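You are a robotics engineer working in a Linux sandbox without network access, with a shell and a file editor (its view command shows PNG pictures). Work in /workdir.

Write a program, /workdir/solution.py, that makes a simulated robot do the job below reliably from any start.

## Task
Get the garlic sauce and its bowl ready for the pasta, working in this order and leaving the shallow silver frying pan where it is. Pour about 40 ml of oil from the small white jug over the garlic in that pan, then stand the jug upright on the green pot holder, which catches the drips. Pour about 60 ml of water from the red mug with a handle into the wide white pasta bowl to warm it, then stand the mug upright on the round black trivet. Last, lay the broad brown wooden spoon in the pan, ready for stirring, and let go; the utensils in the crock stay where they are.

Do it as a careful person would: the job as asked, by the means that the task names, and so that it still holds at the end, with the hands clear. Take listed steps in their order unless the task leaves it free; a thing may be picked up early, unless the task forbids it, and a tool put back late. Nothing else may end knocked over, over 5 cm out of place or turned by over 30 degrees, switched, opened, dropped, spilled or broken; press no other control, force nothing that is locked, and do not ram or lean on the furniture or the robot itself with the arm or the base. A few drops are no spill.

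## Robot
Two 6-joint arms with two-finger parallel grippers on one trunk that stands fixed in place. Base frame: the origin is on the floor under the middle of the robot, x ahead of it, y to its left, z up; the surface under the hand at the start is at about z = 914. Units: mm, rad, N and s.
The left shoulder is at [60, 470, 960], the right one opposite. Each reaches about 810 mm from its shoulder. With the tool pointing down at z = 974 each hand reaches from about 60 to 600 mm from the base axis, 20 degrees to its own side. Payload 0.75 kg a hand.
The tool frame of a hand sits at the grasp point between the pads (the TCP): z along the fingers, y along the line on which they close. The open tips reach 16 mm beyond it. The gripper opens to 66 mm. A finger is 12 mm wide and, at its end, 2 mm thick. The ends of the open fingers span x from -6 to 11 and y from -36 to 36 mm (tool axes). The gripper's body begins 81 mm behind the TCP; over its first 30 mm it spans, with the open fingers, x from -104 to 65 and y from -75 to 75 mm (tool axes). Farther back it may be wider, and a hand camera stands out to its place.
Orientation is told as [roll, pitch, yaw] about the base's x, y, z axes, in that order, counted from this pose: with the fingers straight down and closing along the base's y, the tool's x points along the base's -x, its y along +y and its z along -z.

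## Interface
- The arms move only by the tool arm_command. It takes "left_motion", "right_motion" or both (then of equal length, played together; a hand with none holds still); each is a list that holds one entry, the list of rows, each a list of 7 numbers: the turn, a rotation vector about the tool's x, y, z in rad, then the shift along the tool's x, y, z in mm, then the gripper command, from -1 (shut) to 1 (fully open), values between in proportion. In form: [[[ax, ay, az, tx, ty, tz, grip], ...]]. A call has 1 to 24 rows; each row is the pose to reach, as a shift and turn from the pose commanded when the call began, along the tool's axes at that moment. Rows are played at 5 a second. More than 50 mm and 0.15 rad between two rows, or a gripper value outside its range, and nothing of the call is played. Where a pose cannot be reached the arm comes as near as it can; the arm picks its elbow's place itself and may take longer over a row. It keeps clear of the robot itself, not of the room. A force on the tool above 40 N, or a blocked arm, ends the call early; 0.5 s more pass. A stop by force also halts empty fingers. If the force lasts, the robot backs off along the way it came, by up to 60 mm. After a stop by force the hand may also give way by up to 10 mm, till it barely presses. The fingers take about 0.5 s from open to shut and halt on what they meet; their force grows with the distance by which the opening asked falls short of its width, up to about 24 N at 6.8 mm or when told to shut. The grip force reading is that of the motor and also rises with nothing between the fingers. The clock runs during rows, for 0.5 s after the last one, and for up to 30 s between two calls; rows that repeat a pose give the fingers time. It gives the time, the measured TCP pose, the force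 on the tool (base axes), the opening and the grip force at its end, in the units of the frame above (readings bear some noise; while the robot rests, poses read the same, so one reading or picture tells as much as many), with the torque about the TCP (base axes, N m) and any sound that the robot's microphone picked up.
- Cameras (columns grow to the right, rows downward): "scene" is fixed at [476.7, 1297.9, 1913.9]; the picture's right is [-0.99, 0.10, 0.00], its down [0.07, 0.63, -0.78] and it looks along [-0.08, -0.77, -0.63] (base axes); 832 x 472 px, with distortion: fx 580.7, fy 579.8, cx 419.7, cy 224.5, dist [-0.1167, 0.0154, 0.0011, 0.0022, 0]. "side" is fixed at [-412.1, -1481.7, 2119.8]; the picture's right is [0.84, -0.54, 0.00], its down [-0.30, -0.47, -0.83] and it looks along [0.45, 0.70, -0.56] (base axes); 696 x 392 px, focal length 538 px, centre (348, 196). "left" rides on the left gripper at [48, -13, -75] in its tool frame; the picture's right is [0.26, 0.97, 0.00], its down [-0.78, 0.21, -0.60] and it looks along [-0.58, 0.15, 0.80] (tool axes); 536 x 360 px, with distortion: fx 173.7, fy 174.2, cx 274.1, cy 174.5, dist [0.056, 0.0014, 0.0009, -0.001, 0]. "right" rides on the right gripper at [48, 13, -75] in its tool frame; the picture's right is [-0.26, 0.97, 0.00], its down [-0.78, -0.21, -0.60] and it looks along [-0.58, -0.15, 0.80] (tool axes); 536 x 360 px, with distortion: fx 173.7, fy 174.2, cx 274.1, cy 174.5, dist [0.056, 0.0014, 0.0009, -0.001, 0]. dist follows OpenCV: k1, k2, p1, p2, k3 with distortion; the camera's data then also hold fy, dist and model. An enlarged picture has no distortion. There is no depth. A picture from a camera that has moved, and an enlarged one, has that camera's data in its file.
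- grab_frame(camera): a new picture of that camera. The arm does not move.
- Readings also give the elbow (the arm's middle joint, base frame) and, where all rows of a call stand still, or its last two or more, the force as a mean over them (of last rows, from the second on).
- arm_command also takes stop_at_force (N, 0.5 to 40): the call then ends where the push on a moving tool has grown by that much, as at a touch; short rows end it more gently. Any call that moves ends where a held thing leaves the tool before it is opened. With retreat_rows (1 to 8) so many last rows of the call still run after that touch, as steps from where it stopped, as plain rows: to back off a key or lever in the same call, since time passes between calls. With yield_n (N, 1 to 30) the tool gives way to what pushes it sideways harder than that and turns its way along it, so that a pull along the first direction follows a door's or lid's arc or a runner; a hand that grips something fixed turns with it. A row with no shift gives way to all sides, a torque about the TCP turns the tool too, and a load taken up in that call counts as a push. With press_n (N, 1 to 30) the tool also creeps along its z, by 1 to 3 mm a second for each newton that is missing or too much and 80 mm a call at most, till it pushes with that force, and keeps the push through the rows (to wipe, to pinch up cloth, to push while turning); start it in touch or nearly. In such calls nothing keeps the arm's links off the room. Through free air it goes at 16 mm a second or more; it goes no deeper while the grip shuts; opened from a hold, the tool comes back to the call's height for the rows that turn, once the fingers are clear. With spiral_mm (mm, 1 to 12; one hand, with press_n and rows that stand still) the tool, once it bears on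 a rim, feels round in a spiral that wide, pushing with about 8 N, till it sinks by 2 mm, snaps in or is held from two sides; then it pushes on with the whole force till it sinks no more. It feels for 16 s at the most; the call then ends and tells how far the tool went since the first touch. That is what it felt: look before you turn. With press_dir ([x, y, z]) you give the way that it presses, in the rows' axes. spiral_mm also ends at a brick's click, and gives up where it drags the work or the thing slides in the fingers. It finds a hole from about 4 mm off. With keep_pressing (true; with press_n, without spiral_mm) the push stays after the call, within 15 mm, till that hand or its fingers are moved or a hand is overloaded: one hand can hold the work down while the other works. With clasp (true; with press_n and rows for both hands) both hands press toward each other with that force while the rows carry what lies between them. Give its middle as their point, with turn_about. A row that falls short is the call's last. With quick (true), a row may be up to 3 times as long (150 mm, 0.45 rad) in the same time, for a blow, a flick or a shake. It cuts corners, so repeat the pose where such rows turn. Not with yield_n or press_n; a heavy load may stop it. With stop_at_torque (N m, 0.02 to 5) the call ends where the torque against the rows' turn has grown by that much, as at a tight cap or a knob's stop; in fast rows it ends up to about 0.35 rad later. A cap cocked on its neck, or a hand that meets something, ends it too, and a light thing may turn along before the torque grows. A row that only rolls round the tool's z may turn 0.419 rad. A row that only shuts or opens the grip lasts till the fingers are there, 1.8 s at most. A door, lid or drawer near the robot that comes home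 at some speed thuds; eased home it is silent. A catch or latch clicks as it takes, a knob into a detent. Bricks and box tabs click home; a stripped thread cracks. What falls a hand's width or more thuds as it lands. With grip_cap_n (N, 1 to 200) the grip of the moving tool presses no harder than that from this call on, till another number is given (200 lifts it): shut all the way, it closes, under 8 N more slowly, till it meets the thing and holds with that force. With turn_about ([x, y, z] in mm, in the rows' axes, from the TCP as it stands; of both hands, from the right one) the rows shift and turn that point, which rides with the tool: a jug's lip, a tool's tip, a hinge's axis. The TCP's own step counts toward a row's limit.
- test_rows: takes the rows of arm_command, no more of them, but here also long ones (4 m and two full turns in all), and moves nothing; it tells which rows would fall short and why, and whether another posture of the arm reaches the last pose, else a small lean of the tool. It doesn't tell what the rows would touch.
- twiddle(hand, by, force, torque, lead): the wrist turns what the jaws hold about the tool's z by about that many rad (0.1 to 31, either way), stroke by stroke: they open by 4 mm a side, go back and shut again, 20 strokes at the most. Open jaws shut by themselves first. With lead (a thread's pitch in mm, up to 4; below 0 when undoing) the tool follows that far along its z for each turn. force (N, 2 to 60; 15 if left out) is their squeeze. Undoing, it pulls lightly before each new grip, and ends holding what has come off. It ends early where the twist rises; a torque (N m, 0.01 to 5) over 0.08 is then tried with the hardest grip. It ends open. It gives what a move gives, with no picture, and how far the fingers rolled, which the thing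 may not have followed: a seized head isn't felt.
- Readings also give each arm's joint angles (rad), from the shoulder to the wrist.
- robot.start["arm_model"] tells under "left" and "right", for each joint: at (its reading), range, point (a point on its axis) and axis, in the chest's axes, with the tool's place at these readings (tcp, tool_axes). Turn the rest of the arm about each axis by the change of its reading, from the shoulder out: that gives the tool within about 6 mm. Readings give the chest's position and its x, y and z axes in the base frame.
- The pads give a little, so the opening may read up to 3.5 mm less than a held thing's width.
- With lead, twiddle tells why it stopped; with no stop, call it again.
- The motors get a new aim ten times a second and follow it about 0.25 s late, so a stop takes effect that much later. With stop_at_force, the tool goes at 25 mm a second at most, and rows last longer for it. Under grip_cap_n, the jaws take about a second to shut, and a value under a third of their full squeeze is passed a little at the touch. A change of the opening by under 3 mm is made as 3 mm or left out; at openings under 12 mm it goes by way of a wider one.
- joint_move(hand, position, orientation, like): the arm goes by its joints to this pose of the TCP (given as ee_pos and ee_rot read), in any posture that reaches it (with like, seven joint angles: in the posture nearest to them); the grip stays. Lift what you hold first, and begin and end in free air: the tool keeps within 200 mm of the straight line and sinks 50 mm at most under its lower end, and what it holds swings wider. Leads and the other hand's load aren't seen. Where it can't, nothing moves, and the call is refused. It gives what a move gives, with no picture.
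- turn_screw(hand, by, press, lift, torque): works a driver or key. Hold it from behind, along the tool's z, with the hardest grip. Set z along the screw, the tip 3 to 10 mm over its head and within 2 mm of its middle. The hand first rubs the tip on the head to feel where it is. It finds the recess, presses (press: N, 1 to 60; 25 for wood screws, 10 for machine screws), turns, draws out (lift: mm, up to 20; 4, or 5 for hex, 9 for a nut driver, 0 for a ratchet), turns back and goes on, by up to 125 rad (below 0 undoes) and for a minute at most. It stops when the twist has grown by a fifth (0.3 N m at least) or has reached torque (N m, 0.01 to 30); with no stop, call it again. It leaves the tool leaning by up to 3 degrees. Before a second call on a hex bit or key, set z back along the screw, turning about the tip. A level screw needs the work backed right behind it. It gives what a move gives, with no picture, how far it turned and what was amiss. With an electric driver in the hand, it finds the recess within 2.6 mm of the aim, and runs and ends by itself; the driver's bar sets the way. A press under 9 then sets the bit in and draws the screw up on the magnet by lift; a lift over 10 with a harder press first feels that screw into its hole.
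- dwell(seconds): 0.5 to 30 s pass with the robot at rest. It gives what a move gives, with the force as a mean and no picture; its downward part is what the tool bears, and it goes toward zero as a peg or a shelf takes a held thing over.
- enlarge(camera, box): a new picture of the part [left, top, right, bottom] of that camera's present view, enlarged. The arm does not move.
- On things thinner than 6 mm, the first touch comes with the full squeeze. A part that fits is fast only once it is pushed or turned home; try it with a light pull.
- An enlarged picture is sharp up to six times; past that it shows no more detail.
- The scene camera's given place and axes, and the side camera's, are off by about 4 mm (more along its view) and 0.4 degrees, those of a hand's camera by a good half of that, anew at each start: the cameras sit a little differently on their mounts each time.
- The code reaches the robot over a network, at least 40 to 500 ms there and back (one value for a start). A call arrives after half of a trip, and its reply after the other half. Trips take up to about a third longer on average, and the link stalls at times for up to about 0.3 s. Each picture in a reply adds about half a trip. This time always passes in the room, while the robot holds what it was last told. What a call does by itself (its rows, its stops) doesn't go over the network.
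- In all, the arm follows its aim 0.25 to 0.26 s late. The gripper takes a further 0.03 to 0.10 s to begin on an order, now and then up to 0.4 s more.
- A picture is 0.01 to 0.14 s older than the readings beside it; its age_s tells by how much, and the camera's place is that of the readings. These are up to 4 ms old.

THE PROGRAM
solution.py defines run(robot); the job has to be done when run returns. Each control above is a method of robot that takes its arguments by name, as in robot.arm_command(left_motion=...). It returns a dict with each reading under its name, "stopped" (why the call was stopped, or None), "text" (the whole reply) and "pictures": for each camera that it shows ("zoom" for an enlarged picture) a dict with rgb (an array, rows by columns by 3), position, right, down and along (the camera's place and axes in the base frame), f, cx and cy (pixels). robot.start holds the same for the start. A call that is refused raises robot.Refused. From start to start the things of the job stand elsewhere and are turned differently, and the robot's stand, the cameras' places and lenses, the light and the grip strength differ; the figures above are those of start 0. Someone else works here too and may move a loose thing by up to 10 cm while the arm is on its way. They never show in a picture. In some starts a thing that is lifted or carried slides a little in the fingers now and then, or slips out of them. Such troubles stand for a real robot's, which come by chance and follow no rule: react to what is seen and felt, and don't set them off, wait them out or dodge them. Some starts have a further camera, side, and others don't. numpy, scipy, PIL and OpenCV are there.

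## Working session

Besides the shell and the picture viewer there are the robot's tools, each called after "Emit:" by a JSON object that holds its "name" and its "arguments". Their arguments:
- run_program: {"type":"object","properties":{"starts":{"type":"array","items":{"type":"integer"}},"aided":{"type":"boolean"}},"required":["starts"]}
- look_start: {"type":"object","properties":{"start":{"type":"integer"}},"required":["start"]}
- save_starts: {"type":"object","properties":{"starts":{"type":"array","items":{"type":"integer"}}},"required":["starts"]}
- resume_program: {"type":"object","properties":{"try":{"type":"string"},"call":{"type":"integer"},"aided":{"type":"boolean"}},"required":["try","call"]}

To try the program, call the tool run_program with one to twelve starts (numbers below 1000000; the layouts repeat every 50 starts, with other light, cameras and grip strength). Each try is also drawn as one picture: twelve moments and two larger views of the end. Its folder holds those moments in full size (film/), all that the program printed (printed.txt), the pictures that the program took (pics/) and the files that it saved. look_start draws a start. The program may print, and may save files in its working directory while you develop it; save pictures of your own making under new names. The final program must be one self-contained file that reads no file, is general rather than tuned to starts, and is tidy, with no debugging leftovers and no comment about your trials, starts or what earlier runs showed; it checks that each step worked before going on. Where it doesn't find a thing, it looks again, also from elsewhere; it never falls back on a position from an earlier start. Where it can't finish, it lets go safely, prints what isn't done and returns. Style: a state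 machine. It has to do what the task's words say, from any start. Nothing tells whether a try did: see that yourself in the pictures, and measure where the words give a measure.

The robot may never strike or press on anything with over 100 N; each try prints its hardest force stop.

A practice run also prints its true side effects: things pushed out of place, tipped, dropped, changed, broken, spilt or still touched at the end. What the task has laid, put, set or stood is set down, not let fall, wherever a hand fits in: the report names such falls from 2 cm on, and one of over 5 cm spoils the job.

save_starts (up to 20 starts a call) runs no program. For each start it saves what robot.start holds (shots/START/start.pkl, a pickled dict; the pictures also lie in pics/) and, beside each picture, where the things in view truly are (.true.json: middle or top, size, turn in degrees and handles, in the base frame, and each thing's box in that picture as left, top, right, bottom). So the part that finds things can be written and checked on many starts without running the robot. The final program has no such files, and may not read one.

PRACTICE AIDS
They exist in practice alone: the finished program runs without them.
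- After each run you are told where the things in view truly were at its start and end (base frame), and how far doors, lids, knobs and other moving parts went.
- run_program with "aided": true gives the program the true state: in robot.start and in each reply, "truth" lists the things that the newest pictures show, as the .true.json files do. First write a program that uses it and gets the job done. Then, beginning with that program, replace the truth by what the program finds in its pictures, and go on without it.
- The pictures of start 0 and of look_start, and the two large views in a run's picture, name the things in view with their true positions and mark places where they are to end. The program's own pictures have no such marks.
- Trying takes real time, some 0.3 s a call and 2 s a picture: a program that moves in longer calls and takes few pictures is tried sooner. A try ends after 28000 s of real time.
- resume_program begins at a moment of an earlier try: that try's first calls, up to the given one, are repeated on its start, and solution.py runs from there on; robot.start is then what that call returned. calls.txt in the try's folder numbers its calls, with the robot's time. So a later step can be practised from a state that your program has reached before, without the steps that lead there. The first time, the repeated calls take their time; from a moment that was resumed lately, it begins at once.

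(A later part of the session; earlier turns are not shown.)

```bash
cd /workdir; cat src/a_geometry.py src/b_pictures.py src/c_shapes.py
```

```text
"""Oil over the garlic, water into the pasta bowl, wooden spoon into the pan.

Lengths are in mm, angles in rad, volumes in ml. A pose is a 4 x 4 matrix in the base frame.
"""
from collections import namedtuple
from copy import copy
from functools import cache, cached_property

import cv2
import numpy as np
from scipy.interpolate import PchipInterpolator
from scipy.optimize import least_squares
from scipy.spatial.transform import Rotation

COUNTER = 914.0
X, Y, Z = np.eye(3)
inv = np.linalg.inv
norm = np.linalg.norm


class Trouble(Exception):
    """A step did not work and has to be done again."""


# ---------------------------------------------------------------- geometry

def rot(vector):
    vector = np.asarray(vector, float)
    return Rotation.from_rotvec(vector.reshape(-1, 3)).as_matrix().reshape(vector.shape + (3,))


def rotvec(matrix):
    return Rotation.from_matrix(matrix).as_rotvec()


def pose(rotation=np.eye(3), position=(0, 0, 0)):
    rotation, position = np.asarray(rotation), np.asarray(position)
    result = np.zeros(np.broadcast_shapes(rotation.shape[:-2], position.shape[:-1]) + (4, 4))
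    result[..., :3, :3], result[..., :3, 3], result[..., 3, 3] = rotation, position, 1
    return result


def spin(axis, angle):
    return rot(np.multiply.outer(angle, axis))


def apply(frame, points):
    return np.asarray(points, float) @ np.swapaxes(frame[..., :3, :3], -1, -2) + (
        frame[..., None, :3, 3] if frame.ndim > 2 else frame[:3, 3])


def shifted(frame, step):
    return pose(frame[..., :3, :3], frame[..., :3, 3] + step)


def turned(frame, vector, pivot):
    rotation = rot(vector)
    return pose(rotation @ frame[:3, :3], pivot + rotation @ (frame[:3, 3] - pivot))


def difference(a, b):
    """The turn and the shift, in base axes, that lead from pose a to pose b."""
    return np.r_[rotvec(b[:3, :3] @ a[:3, :3].T), b[:3, 3] - a[:3, 3]]


def nudged(frame, twist):
    return pose(rot(twist[:3]) @ frame[:3, :3], frame[:3, 3] + twist[3:])


def between(a, b, mm, rad):
    """Evenly spaced poses after a, up to b."""
    twist = difference(a, b)
    count = int(max(norm(twist[:3]) / rad, norm(twist[3:]) / mm)) + 1
    steps = np.outer(np.arange(1, count + 1) / count, twist)
    return pose(rot(steps[:, :3]) @ a[:3, :3], a[:3, 3] + steps[:, 3:])


def unit(vectors):
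    return vectors / (norm(vectors, axis=-1, keepdims=True) + 1e-12)


def wrap(angle):
    return (angle + np.pi) % (2 * np.pi) - np.pi


def bearing(vector):
    return np.arctan2(vector[..., 1], vector[..., 0])


def polar(radius, angle, height=0.0):
    return np.stack(np.broadcast_arrays(radius * np.cos(angle), radius * np.sin(angle), height), -1)


def around(count):
    return np.linspace(-np.pi, np.pi, count, endpoint=False)


def tilt_of(frame):
    return np.arccos(np.clip(frame[2, 2], -1, 1))


def upright(frame):
    return pose(spin(Z, bearing(frame[:3, 0])), frame[:3, 3])


# ---------------------------------------------------------------- kinematics

SHOULDER = {"left": np.array([60.0, 470.0, 960.0]), "right": np.array([60.0, -470.0, 960.0])}
MIRROR = {"left": -1, "right": 1}
UPPER_ARM, FOREARM, HAND_LENGTH, ELBOW_BEND = 305.9, 300.0, 199.7, 0.196
JOINT_MIN = np.array([-3.054, -1.815, 0.035, -3.054, -1.8326, -3.054])
JOINT_MAX = np.array([3.054, 1.2217, 3.107, 3.054, 2.199, 3.054])
DOWN = np.diag([-1.0, 1.0, -1.0])


def inverse_kinematics(side, tools, offsets):
    """The joint readings for each tool pose, elbow up and wrist bent forward, and how many rad they have to spare."""
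    reach = tools[..., :3, 3] - HAND_LENGTH * tools[..., :3, 2] - SHOULDER[side]
    distance = norm(reach, axis=-1)
    cosine = (distance ** 2 - UPPER_ARM ** 2 - FOREARM ** 2) / (2 * UPPER_ARM * FOREARM)
    elbow, waist, mirror = np.arccos(np.clip(cosine, -1, 1)), bearing(reach), MIRROR[side]
    lift = np.arccos(reach[..., 2] / distance) - np.arctan2(FOREARM * np.sin(elbow), UPPER_ARM + FOREARM * np.cos(elbow))
    wrist = np.swapaxes(spin(Z, waist) @ spin(Y, lift + elbow), -1, -2) @ tools[..., :3, :3]
    bend = np.arccos(np.clip(wrist[..., 2, 2], -1, 1))
    joints = np.stack([mirror * waist, lift - ELBOW_BEND, elbow + ELBOW_BEND, mirror * bearing(wrist[..., :2, 2]), bend,
                       mirror * np.arctan2(wrist[..., 2, 1], -wrist[..., 2, 0])], -1) - offsets
    slack = np.minimum(joints - JOINT_MIN, JOINT_MAX - joints).min(-1)
    stretch = np.where(cosine < 1, elbow - offsets[2], 1 - cosine)
    return joints, np.minimum(slack, np.minimum(stretch - 0.1, bend - 0.1))


def forward_kinematics(side, joints):
    """The tool pose, and the places of shoulder, elbow and wrist."""
    q, mirror = np.moveaxis(joints, -1, 0), MIRROR[side]
    waist = spin(Z, mirror * q[0])
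    forearm = waist @ spin(Y, q[1] + q[2])
    hand = forearm @ spin(Z, mirror * q[3]) @ spin(Y, q[4]) @ spin(Z, mirror * q[5])
    elbow = SHOULDER[side] + UPPER_ARM * (waist @ spin(Y, q[1] + ELBOW_BEND))[..., 2]
    wrist = elbow + FOREARM * forearm[..., 2]
    return pose(hand, wrist + HAND_LENGTH * hand[..., 2]), np.stack(np.broadcast_arrays(SHOULDER[side], elbow, wrist), -2)


def behind_fingers(points, eye, gap):
    """Which points the fingers cover for the hand's camera; all in tool axes."""
    depths, knots = np.arange(-72, 16.1, 2), [-72, -56, -44, -36, 16]
    width, inner, outer = (np.interp(depths, knots, sizes) for sizes in
                           ([28, 26, 27.5, 23.5, 9.5], [7, 5.5, 5, 4.5, -0.5], [34, 34, 34, 25, 9]))
    rays = (points - eye)[..., None, :]
    share = (depths - eye[2]) / np.maximum(rays[..., 2], 1e-3)
    x, y = abs(eye[0] + share * rays[..., 0]), abs(eye[1] + share * rays[..., 1]) - gap / 2
    return ((share < 1.05) & (x < width) & (y > inner) & (y < outer)).any(-1)


# ---------------------------------------------------------------- pictures

ANY, RED = 0, 1    # kinds of edge: any change of colour, or red on the inner side
Outline = namedtuple("Outline", "points tangents outward kinds")
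Fit = namedtuple("Fit", "pose support")


def joined(outlines):
    return Outline(*(np.concatenate(parts) for parts in zip(*outlines)))


def outline_of(points, tangents, outward, kind=ANY, keep=None):
    parts = (points, unit(tangents), np.broadcast_to(outward, points.shape), np.full(len(points), kind))
    return Outline(*(part if keep is None else part[keep] for part in parts))


def moved(outline, frame):
    rotation = frame[:3, :3].T
    return Outline(apply(frame, outline.points), outline.tangents @ rotation, outline.outward @ rotation, outline.kinds)


class Picture:
    """A picture with its camera model; `hidden` tells which points the robot's own body covers."""
    DIRECTIONS = 16

    def __init__(self, data):
        self.rgb = np.asarray(data["rgb"], np.uint8)
        self.size = np.array(self.rgb.shape[1::-1])
        self.focal = np.array([data["f"], data.get("fy") or data["f"]], float)
        self.centre = np.array([data["cx"], data["cy"]], float)
        self.distortion = np.array(data["dist"] if data.get("dist") is not None else np.zeros(5), float)
        self.pose = pose(np.column_stack([data["right"], data["down"], data["along"]]), data["position"])
        self.hidden = lambda points: np.zeros(points.shape[:-1], bool)
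        self._edge_maps = {}

    @property
    def eye(self):
        return self.pose[:3, 3]

    def project(self, points):
        local = (points - self.eye) @ self.pose[:3, :3]
        x, y = np.moveaxis(np.clip(local[..., :2] / np.maximum(local[..., 2:], 1.0), -2, 2), -1, 0)
        k1, k2, p1, p2, k3 = self.distortion
        square = x * x + y * y
        gain = 1 + square * (k1 + square * (k2 + square * k3))
        return self.centre + self.focal * np.stack([x * gain + 2 * p1 * x * y + p2 * (square + 2 * x * x),
                                                    y * gain + 2 * p2 * x * y + p1 * (square + 2 * y * y)], -1)

    def shows(self, points):
        pixels = self.project(points)
        return ((pixels > 3) & (pixels < self.size - 4)).all(-1) & ~self.hidden(points)

    def sample(self, image, pixels):
        pixels = pixels.astype(np.float32)
        return cv2.remap(image, pixels[..., 0], pixels[..., 1], cv2.INTER_LINEAR, borderMode=cv2.BORDER_REPLICATE)

    @cached_property
    def colour(self):
        """Log brightness, redness and yellowness: their steps hardly depend on the light."""
        logs = np.log(cv2.GaussianBlur(self.rgb.astype(np.float32), (0, 0), 0.8 if self.distortion.any() else 1.2) + 12)
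        return np.dstack([logs.mean(2), 2.5 * (logs[..., 0] - logs[..., 1]), 2.5 * (logs[..., 1] - logs[..., 2])])

    def edge_map(self, slack):
        """Strength (0 to 1) of the edges within `slack` pixels, by kind and direction."""
        if not self._edge_maps:
            across, down = (cv2.Sobel(self.colour, cv2.CV_32F, k, 1 - k) / 8 for k in (1, 0))
            half = self.DIRECTIONS // 2
            slopes = [across * np.float32(np.cos(a)) + down * np.float32(np.sin(a)) for a in around(self.DIRECTIONS)[:half]]
            sizes = [cv2.sqrt(cv2.transform(s * s, np.ones((1, 3), np.float32))) for s in slopes]
            plain = [(sizes[k] - 2 * sizes[k - half // 2]) / (sizes[k] + 0.03) for k in range(half)]
            red = [(sign * slopes[k][..., 1] - 2 * abs(slopes[k - half // 2][..., 1])) / (abs(slopes[k][..., 1]) + 0.1)
                   for sign in (-1, 1) for k in range(half)]
            self._edge_maps[0] = (255 * np.clip(plain + plain + red, 0, 1)).astype(np.uint8)
        if slack not in self._edge_maps:
            kernel = cv2.getStructuringElement(cv2.MORPH_ELLIPSE, (slack // 2 * 2 + 1,) * 2)
            self._edge_maps[slack] = np.array([cv2.GaussianBlur(cv2.dilate(layer, kernel), (0, 0), slack / 2)
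                                               for layer in self._edge_maps[0]])
        return self._edge_maps[slack]

    def normals(self, outline):
        """Where an outline lies in the picture, and its outward normals there."""
        pixels = self.project(outline.points)
        along = unit(self.project(outline.points + 0.3 * outline.tangents) - pixels)
        normals = along[:, ::-1] * [1, -1]
        outward = self.project(outline.points + 0.3 * outline.outward) - pixels
        return pixels, normals * np.where((normals * outward).sum(1) < 0, -1, 1)[:, None]

    def edge_strength(self, pixels, normals, kinds, slack):
        direction = np.round((bearing(normals) + np.pi) / (2 * np.pi) * self.DIRECTIONS).astype(int) % self.DIRECTIONS
        index = np.clip(np.round(pixels).astype(int), 0, self.size - 1)
        return self.edge_map(slack)[kinds * self.DIRECTIONS + direction, index[..., 1], index[..., 0]] / 255

    def nearest_edges(self, pixels, normals, kinds, span):
        """The offset along each normal to the best edge within `span` pixels, and its weight."""
        offsets = np.arange(-span - 0.5, span + 0.6, 0.5)
        slopes = 2 * np.gradient(self.sample(self.colour, pixels[:, None] + normals[:, None] * offsets[:, None]), axis=1)
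        strength = np.where(kinds[:, None] == RED, np.maximum(-slopes[..., 1], 0) / 2, norm(slopes, axis=2))
        rows = np.arange(len(pixels))
        best = np.clip((strength * np.exp(-0.7 * (offsets / span) ** 2)).argmax(1), 1, len(offsets) - 2)
        before, peak, after = (strength[rows, best + k] for k in (-1, 0, 1))
        refinement = np.clip((before - after) / (2 * (before - 2 * peak + after) - 1e-9), -1, 1)
        return offsets[best] + refinement / 2, np.minimum(peak / 0.04, 1) * (peak >= np.maximum(before, after))


def visible_outline(picture, shape, frame):
    outline = moved(shape.outline(apply(inv(frame), picture.eye)), frame)
    shown = picture.shows(outline.points)
    return Outline(*(part[shown] for part in outline))


def linearised(picture, shape, frame, modes):
    """A shape's edges in a picture, and how they move with each mode: a turn about its middle, with a shift."""
    outline = visible_outline(picture, shape, frame)
    if len(outline.points) < 20:
        return None
    pixels, normals = picture.normals(outline)
    motions = [np.cross(mode[:3], outline.points - apply(frame, shape.middle)) + mode[3:] for mode in modes]
    slopes = np.stack([(picture.project(outline.points + 1e-3 * m) - pixels) / 1e-3 for m in motions], -1)
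    return pixels, normals, outline.kinds, slopes


def fit_shape(picture, shape, guess, modes):
    """Lay a shape's outline onto a picture. Each row of `modes` is a way in which the guess may be off, at a usual size."""
    amounts, random = np.zeros(len(modes)), np.random.default_rng(0)

    def placed():
        twist = amounts @ modes
        return shifted(turned(guess, twist[:3], apply(guess, shape.middle)), twist[3:])

    for slack in (16, 8, 4, 2):
        edges = linearised(picture, shape, placed(), modes)
        if edges is None:
            return Fit(guess, 0.0)
        pixels, normals, kinds, slopes = edges
        leverage = norm(slopes, axis=1).mean(0)
        if slack > 2 and leverage.max() < slack * (1.5 if slack > 8 else 1):
            continue
        width = np.minimum(1, 2.5 * slack / leverage) if amounts.any() else 1
        trials = np.vstack([0 * amounts, random.normal(size=(2500, len(modes))) * width])
        for _ in range(5):
            strength = picture.edge_strength(pixels + np.einsum("nij,kj->kni", slopes, trials), normals, kinds, slack)
            best = trials[np.argsort(0.002 * ((amounts + trials) ** 2).sum(1) - strength.mean(1))[:25]]
            trials = np.vstack([best, np.repeat(best, 20, 0) + random.normal(size=(500, len(modes))) * best.std(0) * 0.5])
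        amounts = amounts + best[0]
    for span in (4, 3, 2, 2):
        edges = linearised(picture, shape, placed(), modes)
        if edges is None:
            return Fit(guess, 0.0)
        pixels, normals, kinds, slopes = edges
        offsets, weights = picture.nearest_edges(pixels, normals, kinds, span)
        slopes, step = np.einsum("ni,nij->nj", normals, slopes), 0 * amounts
        for _ in range(6):
            trust = weights / (1 + ((offsets - slopes @ step) / (0.35 * span)) ** 2) ** 2
            step = np.linalg.solve((slopes.T * trust) @ slopes + 4 * np.eye(len(modes)), (slopes.T * trust) @ offsets - 4 * amounts)
        amounts = amounts + step
    return Fit(placed(), picture.edge_strength(pixels + normals * (slopes @ step)[:, None], normals, kinds, 1).mean())


def straight_lines(picture):
    """The straight edges in a picture: the rays to their ends, in camera axes, and their lengths."""
    grid = np.stack(np.meshgrid(*(np.arange(0, n, 0.5) for n in picture.size)), -1)

    def rays(pixels):
        return np.insert((pixels - picture.centre) / picture.focal, 2, 1, axis=-1)

    grey = (255 * (picture.rgb.mean(2) / 255) ** 0.6).astype(np.uint8)
    straightened = picture.sample(grey, picture.project(apply(picture.pose, 2000 * rays(grid))))
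    found = cv2.createLineSegmentDetector(cv2.LSD_REFINE_STD, 0.6, 0.7, 1.0).detect(straightened)[0]
    ends = np.zeros((0, 2, 2)) if found is None else found.reshape(-1, 2, 2) / 2
    lengths = norm(ends[:, 0] - ends[:, 1], axis=1)
    keep = (lengths > 10) & picture.shows(apply(picture.pose, 2000 * rays(ends.mean(1))))
    return unit(rays(ends[keep])), lengths[keep]


def line_errors(lines, orientations):
    """For each camera orientation, the angle by which each line misses the nearest of the room's three directions."""
    normals, middles = (unit(v) @ np.swapaxes(orientations, -1, -2) for v in (np.cross(lines[:, 0], lines[:, 1]), lines.sum(1)))
    errors = normals / np.sqrt(np.maximum(1 - middles ** 2, 0.04))
    return np.take_along_axis(errors, abs(errors).argmin(-1)[..., None], -1)[..., 0]


def line_spread(lengths):
    return np.hypot(0.006, 1.2 / lengths ** 1.5)


def fixed_camera_turn(picture):
    """The small turn that makes the room's edges run along its three directions."""
    lines, lengths = straight_lines(picture)

    def residuals(scaled):
        misses = 2 * line_errors(lines, rot(0.007 * scaled) @ picture.pose[:3, :3]) / line_spread(lengths)
        return np.r_[0.7 * misses / np.sqrt(1 + misses ** 2 / 2), scaled]

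    return 0.007 * least_squares(residuals, np.zeros(3)).x


# ---------------------------------------------------------------- shapes

def tube(line, eye, half_width, half_depth):
    """Both sides of a thin bar along a line, as seen from the eye; its width lies along y."""
    tangents = np.gradient(line, axis=0)
    side = unit(np.cross(tangents, line - eye))
    reach = np.hypot(half_width * side[:, 1], half_depth * norm(side[:, ::2], axis=1))[:, None]
    return np.vstack([line + reach * side, line - reach * side]), np.vstack([tangents] * 2), np.vstack([side, -side])


class Vessel:
    """A round vessel. Its origin is the middle of its foot, and its handle points along x."""
    yaws, stands_out = np.zeros(1), False

    def __init__(self, name, profile, wall, floor, spout, handle, section, kind, looks):
        heights, radii = np.transpose(profile)
        self.name, self.wall, self.floor, self.spout, self.section, self.kind = name, wall, floor, spout, section, kind
        self.height, self.reach, self.profile = heights[-1], radii.max(), PchipInterpolator(heights, radii)
        self.middle, self.looks = 0.6 * self.height * Z, looks
        self.hull = np.vstack([polar(radius, around(8), height) for radius, height in ((45, 0), (80, 60), (50, self.height))])
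        bend = PchipInterpolator(np.linspace(0, 1, len(handle)), handle)(np.linspace(0, 1, 30))
        self.handle = np.insert(bend, 1, 0, axis=1)

    @cached_property
    def plain(self):
        """The same vessel without handle and spout: it looks alike however it is turned."""
        plain = copy(self)
        plain.handle, plain.spout = [], 0.0
        return plain

    def radius(self, height, angle):
        height = np.clip(height, 0, self.height)
        flare = np.clip((height - self.height + 21) / 21, 0, 1) ** 1.5
        return self.profile(height) + self.spout * flare * np.exp(-(wrap(angle - np.pi) / 0.345) ** 2)

    def rim(self, angle):
        return polar(self.radius(self.height, angle) - self.wall / 2, angle, self.height - self.wall / 2)

    def patch(self, eye):
        heights = np.repeat([25, 40, 55, 70], 5)
        return polar(self.profile(heights), bearing(eye) + np.tile(np.linspace(-0.8, 0.8, 5), 4), heights)

    def waterline(self, level, eye):
        """The liquid's edge on the wall at this level, and which of its points the wall leaves in view."""
        points = polar(self.profile(level) - self.wall, around(120), level)
        return points, ~(self.depth_inside(points, eye)[:, 2:] < self.wall + 0.6).any(1)

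    @cached_property
    def cells(self):
        """The middles of the 2 mm cubes that make up the inside."""
        axes = np.arange(-39, 40, 2.0), np.arange(-39, 40, 2.0), np.arange(self.floor + 1, self.height, 2.0)
        cells = np.stack(np.meshgrid(*axes), -1).reshape(-1, 3)
        return cells[norm(cells[:, :2], axis=1) < self.radius(cells[:, 2], bearing(cells)) - self.wall]

    def volume(self, level):
        heights = np.linspace(self.floor, level, 200)
        return np.pi * ((self.profile(heights) - self.wall) ** 2).mean() * (level - self.floor) / 1000

    def capacity(self, up):
        """What stays inside when this direction, in the vessel's axes, points up."""
        brim = (self.rim(around(120)) @ up).min()
        return 0.008 * np.clip((brim - self.cells @ up) / 2 + 0.5, 0, 1).sum()

    def depth_inside(self, points, eye):
        """How deep the lines of sight from these points to the eye run inside the vessel's outer skin."""
        way = points[:, None] + unit(eye - points)[:, None] * np.linspace(2, 100, 34)[:, None]
        depth = self.radius(way[..., 2], bearing(way)) - norm(way[..., :2], axis=-1)
        return np.where((way[..., 2] > 0) & (way[..., 2] < self.height - self.wall / 2), depth, np.nan)

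    def outline(self, eye):
        facing, distance = bearing(eye), norm(eye[:2])
        sides = []
        heights = np.linspace(4, self.height - 5, 28)
        radii = self.profile(heights)
        cosine = (radii - self.profile(heights, 1) * (heights - eye[2])) / distance
        for sign in (1, -1):
            angles = facing + sign * np.arccos(np.clip(cosine, -1, 1))
            line = polar(radii, angles, heights)
            round_there = self.radius(heights, angles) < radii + 0.3
            sides.append(outline_of(line, np.gradient(line, axis=0), polar(1, angles), self.kind, (abs(cosine) < 1) & round_there))
        angles = facing + np.linspace(-1.3, 1.3, 24)
        sides.append(outline_of(polar(self.profile(1.5), angles, 1.5), polar(1, angles + np.pi / 2), polar(1, angles), self.kind))
        if len(self.handle):
            sides.append(outline_of(*tube(self.handle, eye, *self.section), self.kind))
        body = joined(sides)
        clear = ~(self.depth_inside(body.points, eye) > 0.7).any(1)
        angles = around(96)
        line, tangents = self.rim(angles), self.rim(angles + 0.01) - self.rim(angles - 0.01)
        side = unit(np.cross(tangents, eye - line))
        nearness = (polar(1, angles) * unit(eye - line)).sum(1)
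        outer = outline_of(line + side * self.wall / 2, tangents, side, self.kind, nearness < 0.1)
        if self.kind == RED:
            inner = outline_of(polar(self.reach - RED_BAND[0], angles, self.height - RED_BAND[1]), tangents, -side, RED)
        else:
            inner = outline_of(line - side * self.wall / 2, tangents, -side, ANY, nearness > -0.05)
        return joined([Outline(*(part[clear] for part in body)), outer, inner])


class Dish:
    """A round, flat thing whose origin lies on the counter. `looks` rates the colours of its patch, from 0 to 1."""
    yaws, stands_out = np.zeros(1), True

    def __init__(self, name, rings, patch, looks):
        self.name, self.rings, self.looks = name, rings, looks
        self.reach, self.height = np.max(rings, axis=0)
        self.middle = self.height * Z
        self.plain, self.spots = self, polar(patch[0] * np.sqrt(np.linspace(0.02, 1, 30)), 2.4 * np.arange(30), patch[1])

    def patch(self, eye):
        return self.spots

    def outline(self, eye):
        angles = around(90)
        return joined([outline_of(polar(radius, angles, height), polar(1, angles + np.pi / 2), polar(1, angles))
                       for radius, height in self.rings])


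class Mat(Dish):
    """A square mat with round corners."""
    yaws = around(12) / 4

    def outline(self, eye):
        sides = [(polar(1, angle), polar(1, angle + np.pi / 2)) for angle in around(4)]
        steps = np.linspace(-0.6, 0.6, 16)[:, None]
        return joined([outline_of(self.reach * (out + steps * along) + self.middle, along + 0 * steps, out) for out, along in sides])


class Group:
    """Several things at their places, taken as one shape."""

    def __init__(self, places, middle):
        self.places, self.middle = places, middle

    def outline(self, eye):
        return joined([moved(shape.outline(apply(inv(place), eye)), place) for shape, place in self.places.items()])


def ramp(value, zero, one):
    return np.clip((value - zero) / (one - zero), 0, 1)


RED_BAND = [1.35, 1.25]
JUG = Vessel("jug", [(0, 27.7), (4, 29.1), (12, 31.6), (22, 34.7), (32, 37.4), (42, 37.1), (54, 34.7), (66, 32.0),
                     (78, 29.65), (88, 30.05), (100.2, 30.9)], wall=2.9, floor=4.0, spout=8.3,
             handle=[(34.3, 83.1), (38.5, 85.7), (46.1, 87.4), (55.3, 85.9), (63.7, 80.8), (69.5, 72.8), (71.2, 63.7),
                     (68.6, 54.6), (63.3, 45.6), (56.3, 37.5), (48.2, 31.2), (41, 28.9)], section=(6.7, 4.5), kind=ANY,
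             looks=lambda light, red, yellow: ramp(light, -1.0, -0.5) * ramp(yellow, 0.15, -0.05) * ramp(abs(red + 0.12), 0.5, 0.25))
MUG = Vessel("mug", [(0, 36.3), (3, 37.6), (8, 37.8), (30, 38.3), (60, 38.9), (88, 39.4), (95.5, 39.8)],
             wall=3.4, floor=5.0, spout=0.0,
             handle=[(45, 77.5), (51.6, 80.5), (59.1, 78.5), (66.4, 71.8), (71.4, 59.5), (69.5, 46.5), (61.9, 34.6),
                     (52, 27.2), (42, 23.2)], section=(6.9, 4.5), kind=RED,
             looks=lambda light, red, yellow: ramp(red, 0.8, 1.8))
PAN = Dish("pan", [(133, 63)], (75, 26), lambda light, red, yellow: (0.4 + 0.6 * ramp(yellow, 0.1, 0.6)) * ramp(red, -1.2, -0.7))
BOWL = Dish("bowl", [(115.5, 44)], (100, 38), lambda light, red, yellow: ramp(light, 0.0, 0.3) * ramp(yellow, 0.0, -0.25))
TRIVET = Dish("trivet", [(90, 14.5)], (80, 16), lambda light, red, yellow: ramp(light, 0.0, -0.3) * ramp(light, -1.6, -1.2) * ramp(np.hypot(red, yellow + 0.1), 0.6, 0.3))
HOLDER = Mat("pot holder", [(92, 6)], (75, 12), lambda light, red, yellow: ramp(red, -0.4, -0.9))
JUG.levels, MUG.levels, JUG.most_lean, MUG.most_lean = (27, 48), (16, 42), 0.45, 0.9
PAN.aim, BOWL.aim = (0, 25, 48, 68), (0, 20)
HOLDER.top, TRIVET.top = 12, 18
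```

```bash
cd /workdir; cat src/d_search.py src/e_arm.py
```

```text
# ---------------------------------------------------------------- finding things

def grid_around(centre, reach, step):
    axes = [np.arange(-r, r + 1e-6, step) for r in np.broadcast_to(reach, 2)]
    return np.insert(np.stack(np.meshgrid(*axes), -1).reshape(-1, 2), 2, 0, axis=1) + centre


def worktop(side):
    """The spots on the counter and the stove that an arm can work at."""
    spots = grid_around([560, 0, COUNTER], (330, 900), 6)
    return spots[norm((spots - SHOULDER[side])[:, :2], axis=1) < 840]


def counter_colour(picture):
    points = grid_around([560, 400, COUNTER], (200, 350), 20)
    shown = picture.shows(points)
    return np.median(picture.sample(picture.colour, picture.project(points[shown] if shown.any() else points)[None])[0], axis=0)


def masked_mean(values, shown):
    return (values * shown).sum(-1) / (shown.sum(-1) + 0.1 * shown.shape[-1]) * 1.1


def all_round(strength, shown, normals):
    """A mean of edge strengths that is high only if the edges show on all sides."""
    sectors = np.eye(8)[np.round(bearing(normals) / (np.pi / 4)).astype(int) % 8]
    means = ((strength * shown) @ sectors + 0.4) / (shown @ sectors + 2)
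    return np.exp(np.log(means).mean(-1))


def match(picture, shape, spots, yaw, reference, slack):
    """How well colours and edges fit the shape if it stands on each of these neighbouring spots."""
    frame = pose(spin(Z, yaw), spots.mean(0))
    eye, steps = apply(inv(frame), picture.eye), (spots - frame[:3, 3])[:, None]

    def looks(pixels):
        return shape.looks(*np.moveaxis(picture.sample(picture.colour, pixels) - reference, -1, 0))

    points = apply(frame, shape.patch(eye)) + steps
    pixels = picture.project(points)
    scores = masked_mean(looks(pixels), picture.shows(points))
    likely = scores > 0.2
    if likely.any():
        outline = moved(shape.outline(eye), frame)
        points, normals = outline.points + steps[likely], picture.normals(outline)[1]
        pixels = picture.project(points)
        strength = picture.edge_strength(pixels, normals, outline.kinds, slack)
        if shape.stands_out:
            strength *= 1 - 0.7 * looks(pixels + normals * 12 * picture.focal[0] / norm(eye))
        scores[likely] *= all_round(strength, picture.shows(points), normals)
    return scores * likely


def best_place(picture, shape, spots, reference):
    scores = np.array([match(picture, shape, spots, yaw, reference, 1) for yaw in shape.yaws])
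    turn, spot = np.unravel_index(scores.argmax(), scores.shape)
    return scores.max(), pose(spin(Z, shape.yaws[turn]), spots[spot])


def likely_places(picture, shape, spots, reference):
    """The best few poses of a shape on or near the spots, each with its score."""
    tiles = np.unique(spots // 250, axis=0, return_inverse=True)[1].ravel()
    scores = np.zeros(len(spots))
    for tile in range(tiles.max() + 1):
        scores[tiles == tile] = match(picture, shape, spots[tiles == tile], 0.0, reference, 2)
    found = []
    while len(found) < 6 and scores.max() > 0.02:
        seed = spots[scores.argmax()]
        scores[norm(spots - seed, axis=1) < 50] = 0
        found.append(best_place(picture, shape, grid_around(seed, shape.reach / 5, 2.5), reference))
    return sorted(found, key=lambda item: -item[0])


def recognise(picture, vessel, guess, tilt, shift):
    """Fit a standing vessel whose handle may point anywhere."""
    body = fit_shape(picture, vessel.plain, guess, np.diag([tilt, tilt, 1e-3, shift, shift, 3 + shift * tilt * 10])).pose
    turns = body @ pose(spin(Z, around(72)))
    scores = []
    for turn in turns:
        outline = visible_outline(picture, vessel, turn)
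        scores.append((picture.edge_strength(*picture.normals(outline), outline.kinds, 4) - 0.15).sum())
    return fit_shape(picture, vessel, turns[np.argmax(scores)], np.diag([tilt, tilt, 0.08, 2, 2, 2]))


def slips(vessel, frame, tool):
    """The ways in which a pinched vessel may have moved in the fingers, as modes for a fit."""
    up, across, lever = frame[:3, 2], tool[:3, 1], apply(frame, vessel.middle) - tool[:3, 3]
    along = np.cross(up, across)
    hinges = [np.r_[axis, np.cross(axis, lever)] for axis in (0.035 * across, 0.045 * along)]
    return np.array(hinges + [np.r_[0.08 * up, 0, 0, 0]] + [np.r_[0, 0, 0, step] for step in (3 * up, 2 * across, 1.5 * along)])


def wall_colours(picture, vessel, frame, levels):
    """The colours round the inner wall at these levels, each taken level with the ground, and which of them show."""
    angles, up = around(120), frame[2, :3]
    heights = levels[:, None] - vessel.profile(levels)[:, None] * (polar(1, angles) @ up) / up[2]
    points = polar(vessel.profile(heights) - vessel.wall, angles, heights)
    coarse = points[::4].reshape(-1, 3)
    covered = (vessel.depth_inside(coarse, apply(inv(frame), picture.eye))[:, 2:] < vessel.wall + 1.0).any(1)
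    shown = np.repeat((~covered & picture.shows(apply(frame, coarse))).reshape(-1, len(angles)), 4, 0)[:len(levels)]
    return picture.sample(picture.colour, picture.project(apply(frame, points))), shown


# ---------------------------------------------------------------- arms

class Link:
    """The robot and its newest readings."""

    def __init__(self, robot):
        self.robot, self.readings = robot, robot.start

    def move(self, control, **arguments):
        self.readings = getattr(self.robot, control)(**arguments)
        return self.readings.get("stopped")

    def picture(self, camera, box=None):
        reply = self.robot.grab_frame(camera=camera) if box is None else self.robot.enlarge(camera=camera, box=box)
        return Picture(reply["pictures"][camera if box is None else "zoom"])


def box_around(picture, points, margin):
    pixels = picture.project(points)
    corners = np.clip([pixels.min(0) - margin, pixels.max(0) + margin], [[0, 0], [20, 20]], [picture.size - 20, picture.size])
    return corners.astype(int).ravel().tolist()


class Arm:
    """One arm, commanded in true poses. The joints read wrong by constant offsets, which it learns from pictures."""
    ERROR_SPREAD = np.r_[[0.05] * 6, [0.008] * 3, [3.0] * 3, [4.0] * 3]    # joints, tool turn, tool shift, base shift

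    def __init__(self, link, side):
        self.link, self.side, self.grip, self.load = link, side, 1.0, None
        self.errors, self.sightings, self.line_views = np.zeros(15), [], []
        self.view = Picture(link.readings["pictures"][side])
        self.command = self.read_pose
        self.mount = inv(self.read_pose) @ self.view.pose
        self.pinches = cache(lambda vessel: rim_pinches(vessel, self.mount[:3, 3]))

    @property
    def read_pose(self):
        angles, position = (self.link.readings[f"{self.side}_ee_{key}"] for key in ("rot", "pos"))
        return pose(Rotation.from_euler("xyz", angles).as_matrix() @ DOWN, position)

    @property
    def joints(self):
        coarse = np.delete(np.array(self.link.readings[f"{self.side}_joint angles"], float), 2)
        fine = inverse_kinematics(self.side, self.read_pose, np.zeros(6))[0]
        return fine if abs(fine - coarse).max() < 0.03 else coarse

    @property
    def gap(self):
        return self.link.readings[f"{self.side}_finger_gap"]

    @property
    def tool(self):
        return self.tool_at(self.joints)

    def tool_at(self, joints, errors=None):
        errors = self.errors if errors is None else errors
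        tool = forward_kinematics(self.side, joints + errors[..., :6])[0] @ pose(rot(errors[..., 6:9]), errors[..., 9:12])
        return shifted(tool, errors[..., 12:])

    def joints_for(self, tools):
        ideal = shifted(tools, -self.errors[12:]) @ inv(pose(rot(self.errors[6:9]), self.errors[9:12]))
        return inverse_kinematics(self.side, ideal, self.errors[:6])

    def balls(self):
        """Balls (x, y, z, radius) that cover the arm and what it holds."""
        shoulder, elbow, wrist = forward_kinematics(self.side, self.joints)[1]
        links = np.vstack([np.linspace([*shoulder, 80], [*elbow, 60], 8), np.linspace([*elbow, 50], [*wrist, 40], 8)])
        hand = HAND_BALLS if self.load is None else np.vstack([HAND_BALLS, [*apply(self.load[1], self.load[0].middle), 55]])
        return np.vstack([links, np.column_stack([apply(self.tool, hand[:, :3]), hand[:, 3]])])

    # learning the errors

    def sight(self, picture, seen, known, doubt):
        """Learn from a frame that lies at `known` and showed at `seen` in this picture."""
        self.sightings.append((self.joints, self.mount @ inv(picture.pose) @ seen, known, np.asarray(doubt, float)))
        self.fit_errors()

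    def sight_lines(self, picture):
        lines, lengths = straight_lines(picture)
        self.line_views.append((self.joints, lines, line_spread(lengths)))

    def search_errors(self):
        """Find the offsets that make the room's edges run along its three directions in all views."""
        random = np.random.default_rng(0)
        trials = random.normal(size=(4000, 15)) * self.ERROR_SPREAD
        for blur in (0.04, 0.025, 0.015, 0.01, 0.005):
            score = -1.5 * ((trials / self.ERROR_SPREAD) ** 2).sum(1)
            for joints, lines, spread in self.line_views:
                misses = line_errors(lines, (self.tool_at(joints, trials) @ self.mount)[:, :3, :3])
                score += (np.exp(-0.5 * misses ** 2 / (spread ** 2 + blur ** 2)) / np.sqrt(spread / 0.02)).sum(1)
            best = trials[np.argsort(-score)[:30]]
            trials = np.vstack([best, np.repeat(best, 30, 0) + random.normal(size=(900, 15)) * self.ERROR_SPREAD * blur * 10])
        self.errors = np.r_[best[0, :9], np.zeros(6)]
        self.fit_errors()

    def fit_errors(self):
        def residuals(scaled):
            errors = scaled * self.ERROR_SPREAD
            parts = [scaled]
            for joints, lines, spread in self.line_views:
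                tool = self.tool_at(joints, errors)
                misses = line_errors(lines, (tool @ self.mount)[:3, :3]) / spread
                parts += [0.4 * misses / np.sqrt(1 + misses ** 2 / 2), (tool - self.tool_at(joints, 0 * errors))[:3, 3] / 20]
            for joints, in_tool, known, doubt in self.sightings:
                misses = difference(self.tool_at(joints, errors) @ in_tool, known) / doubt
                parts.append(misses / np.sqrt(1 + (misses ** 2).sum() / 25))
            return np.concatenate(parts)

        self.errors = least_squares(residuals, self.errors / self.ERROR_SPREAD, max_nfev=25).x * self.ERROR_SPREAD

    # pictures

    def picture(self, points=None):
        """A picture from the hand at its true pose; with points, an enlarged one around them."""
        tool, gap = self.tool, self.gap
        self.view.pose = tool @ self.mount
        picture = self.link.picture(self.side, None if points is None else box_around(self.view, points, 14))
        picture.pose = tool @ inv(self.read_pose) @ picture.pose
        picture.hidden = lambda p: behind_fingers(apply(inv(tool), p), self.mount[:3, 3], gap)
        return picture

    # motion

    def swing(self, joints, halvings=3):
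        """Go by the joints to a posture, through free air. A long or refused swing is made in halves."""
        start, stopped = self.joints, "the way is too long"
        if abs(joints - start)[0] < 1.3 or not halvings:
            goal = forward_kinematics(self.side, joints)[0]
            angles = Rotation.from_matrix(goal[:3, :3] @ DOWN).as_euler("xyz")
            try:
                stopped = self.link.move("joint_move", hand=self.side, position=goal[:3, 3].tolist(),
                                         orientation=angles.tolist(), like=np.insert(joints, 2, 0).tolist())
                self.command, halvings = self.read_pose if stopped else goal, 0
            except self.link.robot.Refused as refusal:
                stopped = str(refusal)
        if halvings:
            self.swing((start + joints) / 2, halvings - 1)
            self.swing(joints, halvings - 1)
        elif stopped:
            raise Trouble(f"the {self.side} arm did not get through: {stopped}")

    def play(self, commands):
        """Play commanded poses as rows, to their end."""
        rows, last = [], self.command
        for command in commands:
            rows += list(between(last, command, 48, 0.145))
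            last = command
        for first in range(0, len(rows), 24):
            steps = inv(self.command) @ np.array(rows[first:first + 24])
            motion = np.column_stack([rotvec(steps[:, :3, :3]), steps[:, :3, 3], np.full(len(steps), self.grip)])
            stopped = self.link.move("arm_command", **{f"{self.side}_motion": [motion.tolist()]})
            self.command = self.read_pose if stopped else self.command @ steps[-1]
            if stopped:
                raise Trouble(f"the {self.side} arm {stopped}")

    def friction(self, joints):
        """How far the aim has to lead each joint to move it one way and the other: most where it lifts the arm."""
        tool, (shoulder, elbow, wrist) = forward_kinematics(self.side, joints)
        lever = (0.3 * elbow + 0.5 * wrist + 0.2 * tool[:3, 3] - shoulder) @ polar(1, MIRROR[self.side] * joints[0])
        weight = np.array([0, lever / 900, 0.2, 0, 0, 0]) * isinstance(self.load and self.load[0], Vessel)
        return (np.radians([-0.2, -0.55 - 0.0054 * abs(lever), -0.85, -0.2, -0.35, -0.15] - weight),
                np.radians([0.2, 0.1, 0.15, 0.2, 0.25, 0.15] - weight))

    def follow(self, tools, extra=0.0):
        """Lead the tool through true poses, one a row."""
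        path, slack = self.joints_for(np.asarray(tools))
        steps = np.diff(np.vstack([self.joints, path]), axis=0)
        if slack.min() < -0.06 or abs(steps).max() > 1.0:
            raise Trouble(f"the way is out of the {self.side} arm's reach")
        lead, aims = wrap(inverse_kinematics(self.side, self.command, np.zeros(6))[0] - self.joints), []
        for joints, step in zip(path, steps):
            lead = np.clip(lead + 8 * step, *self.friction(joints))
            aims.append(joints + lead + extra)
        self.play(forward_kinematics(self.side, np.array(aims))[0])

    def go(self, tools, mm=25, rad=0.1):
        """Straight moves through true poses."""
        way = [self.tool]
        for tool in np.reshape(tools, (-1, 4, 4)):
            way += list(between(way[-1], tool, mm, rad))
        self.follow(way[1:])

    def settle(self, tool, mm=2.0, rad=0.012):
        """Make up for what the soft joints still miss, until the tool rests at the pose."""
        extra = np.zeros(6)
        for _ in range(3):
            miss = difference(self.tool, tool)
            if norm(miss[3:]) < mm and norm(miss[:3]) < rad:
                break
            extra = extra + np.clip(0.6 * (self.joints_for(tool)[0] - self.joints), -0.01, 0.01)
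            self.follow([tool] * 2, extra)

    def set_grip(self, opening, rows=3):
        self.grip = float(np.clip(opening / 33 - 1, -1, 1))
        self.play([self.command] * rows)
```

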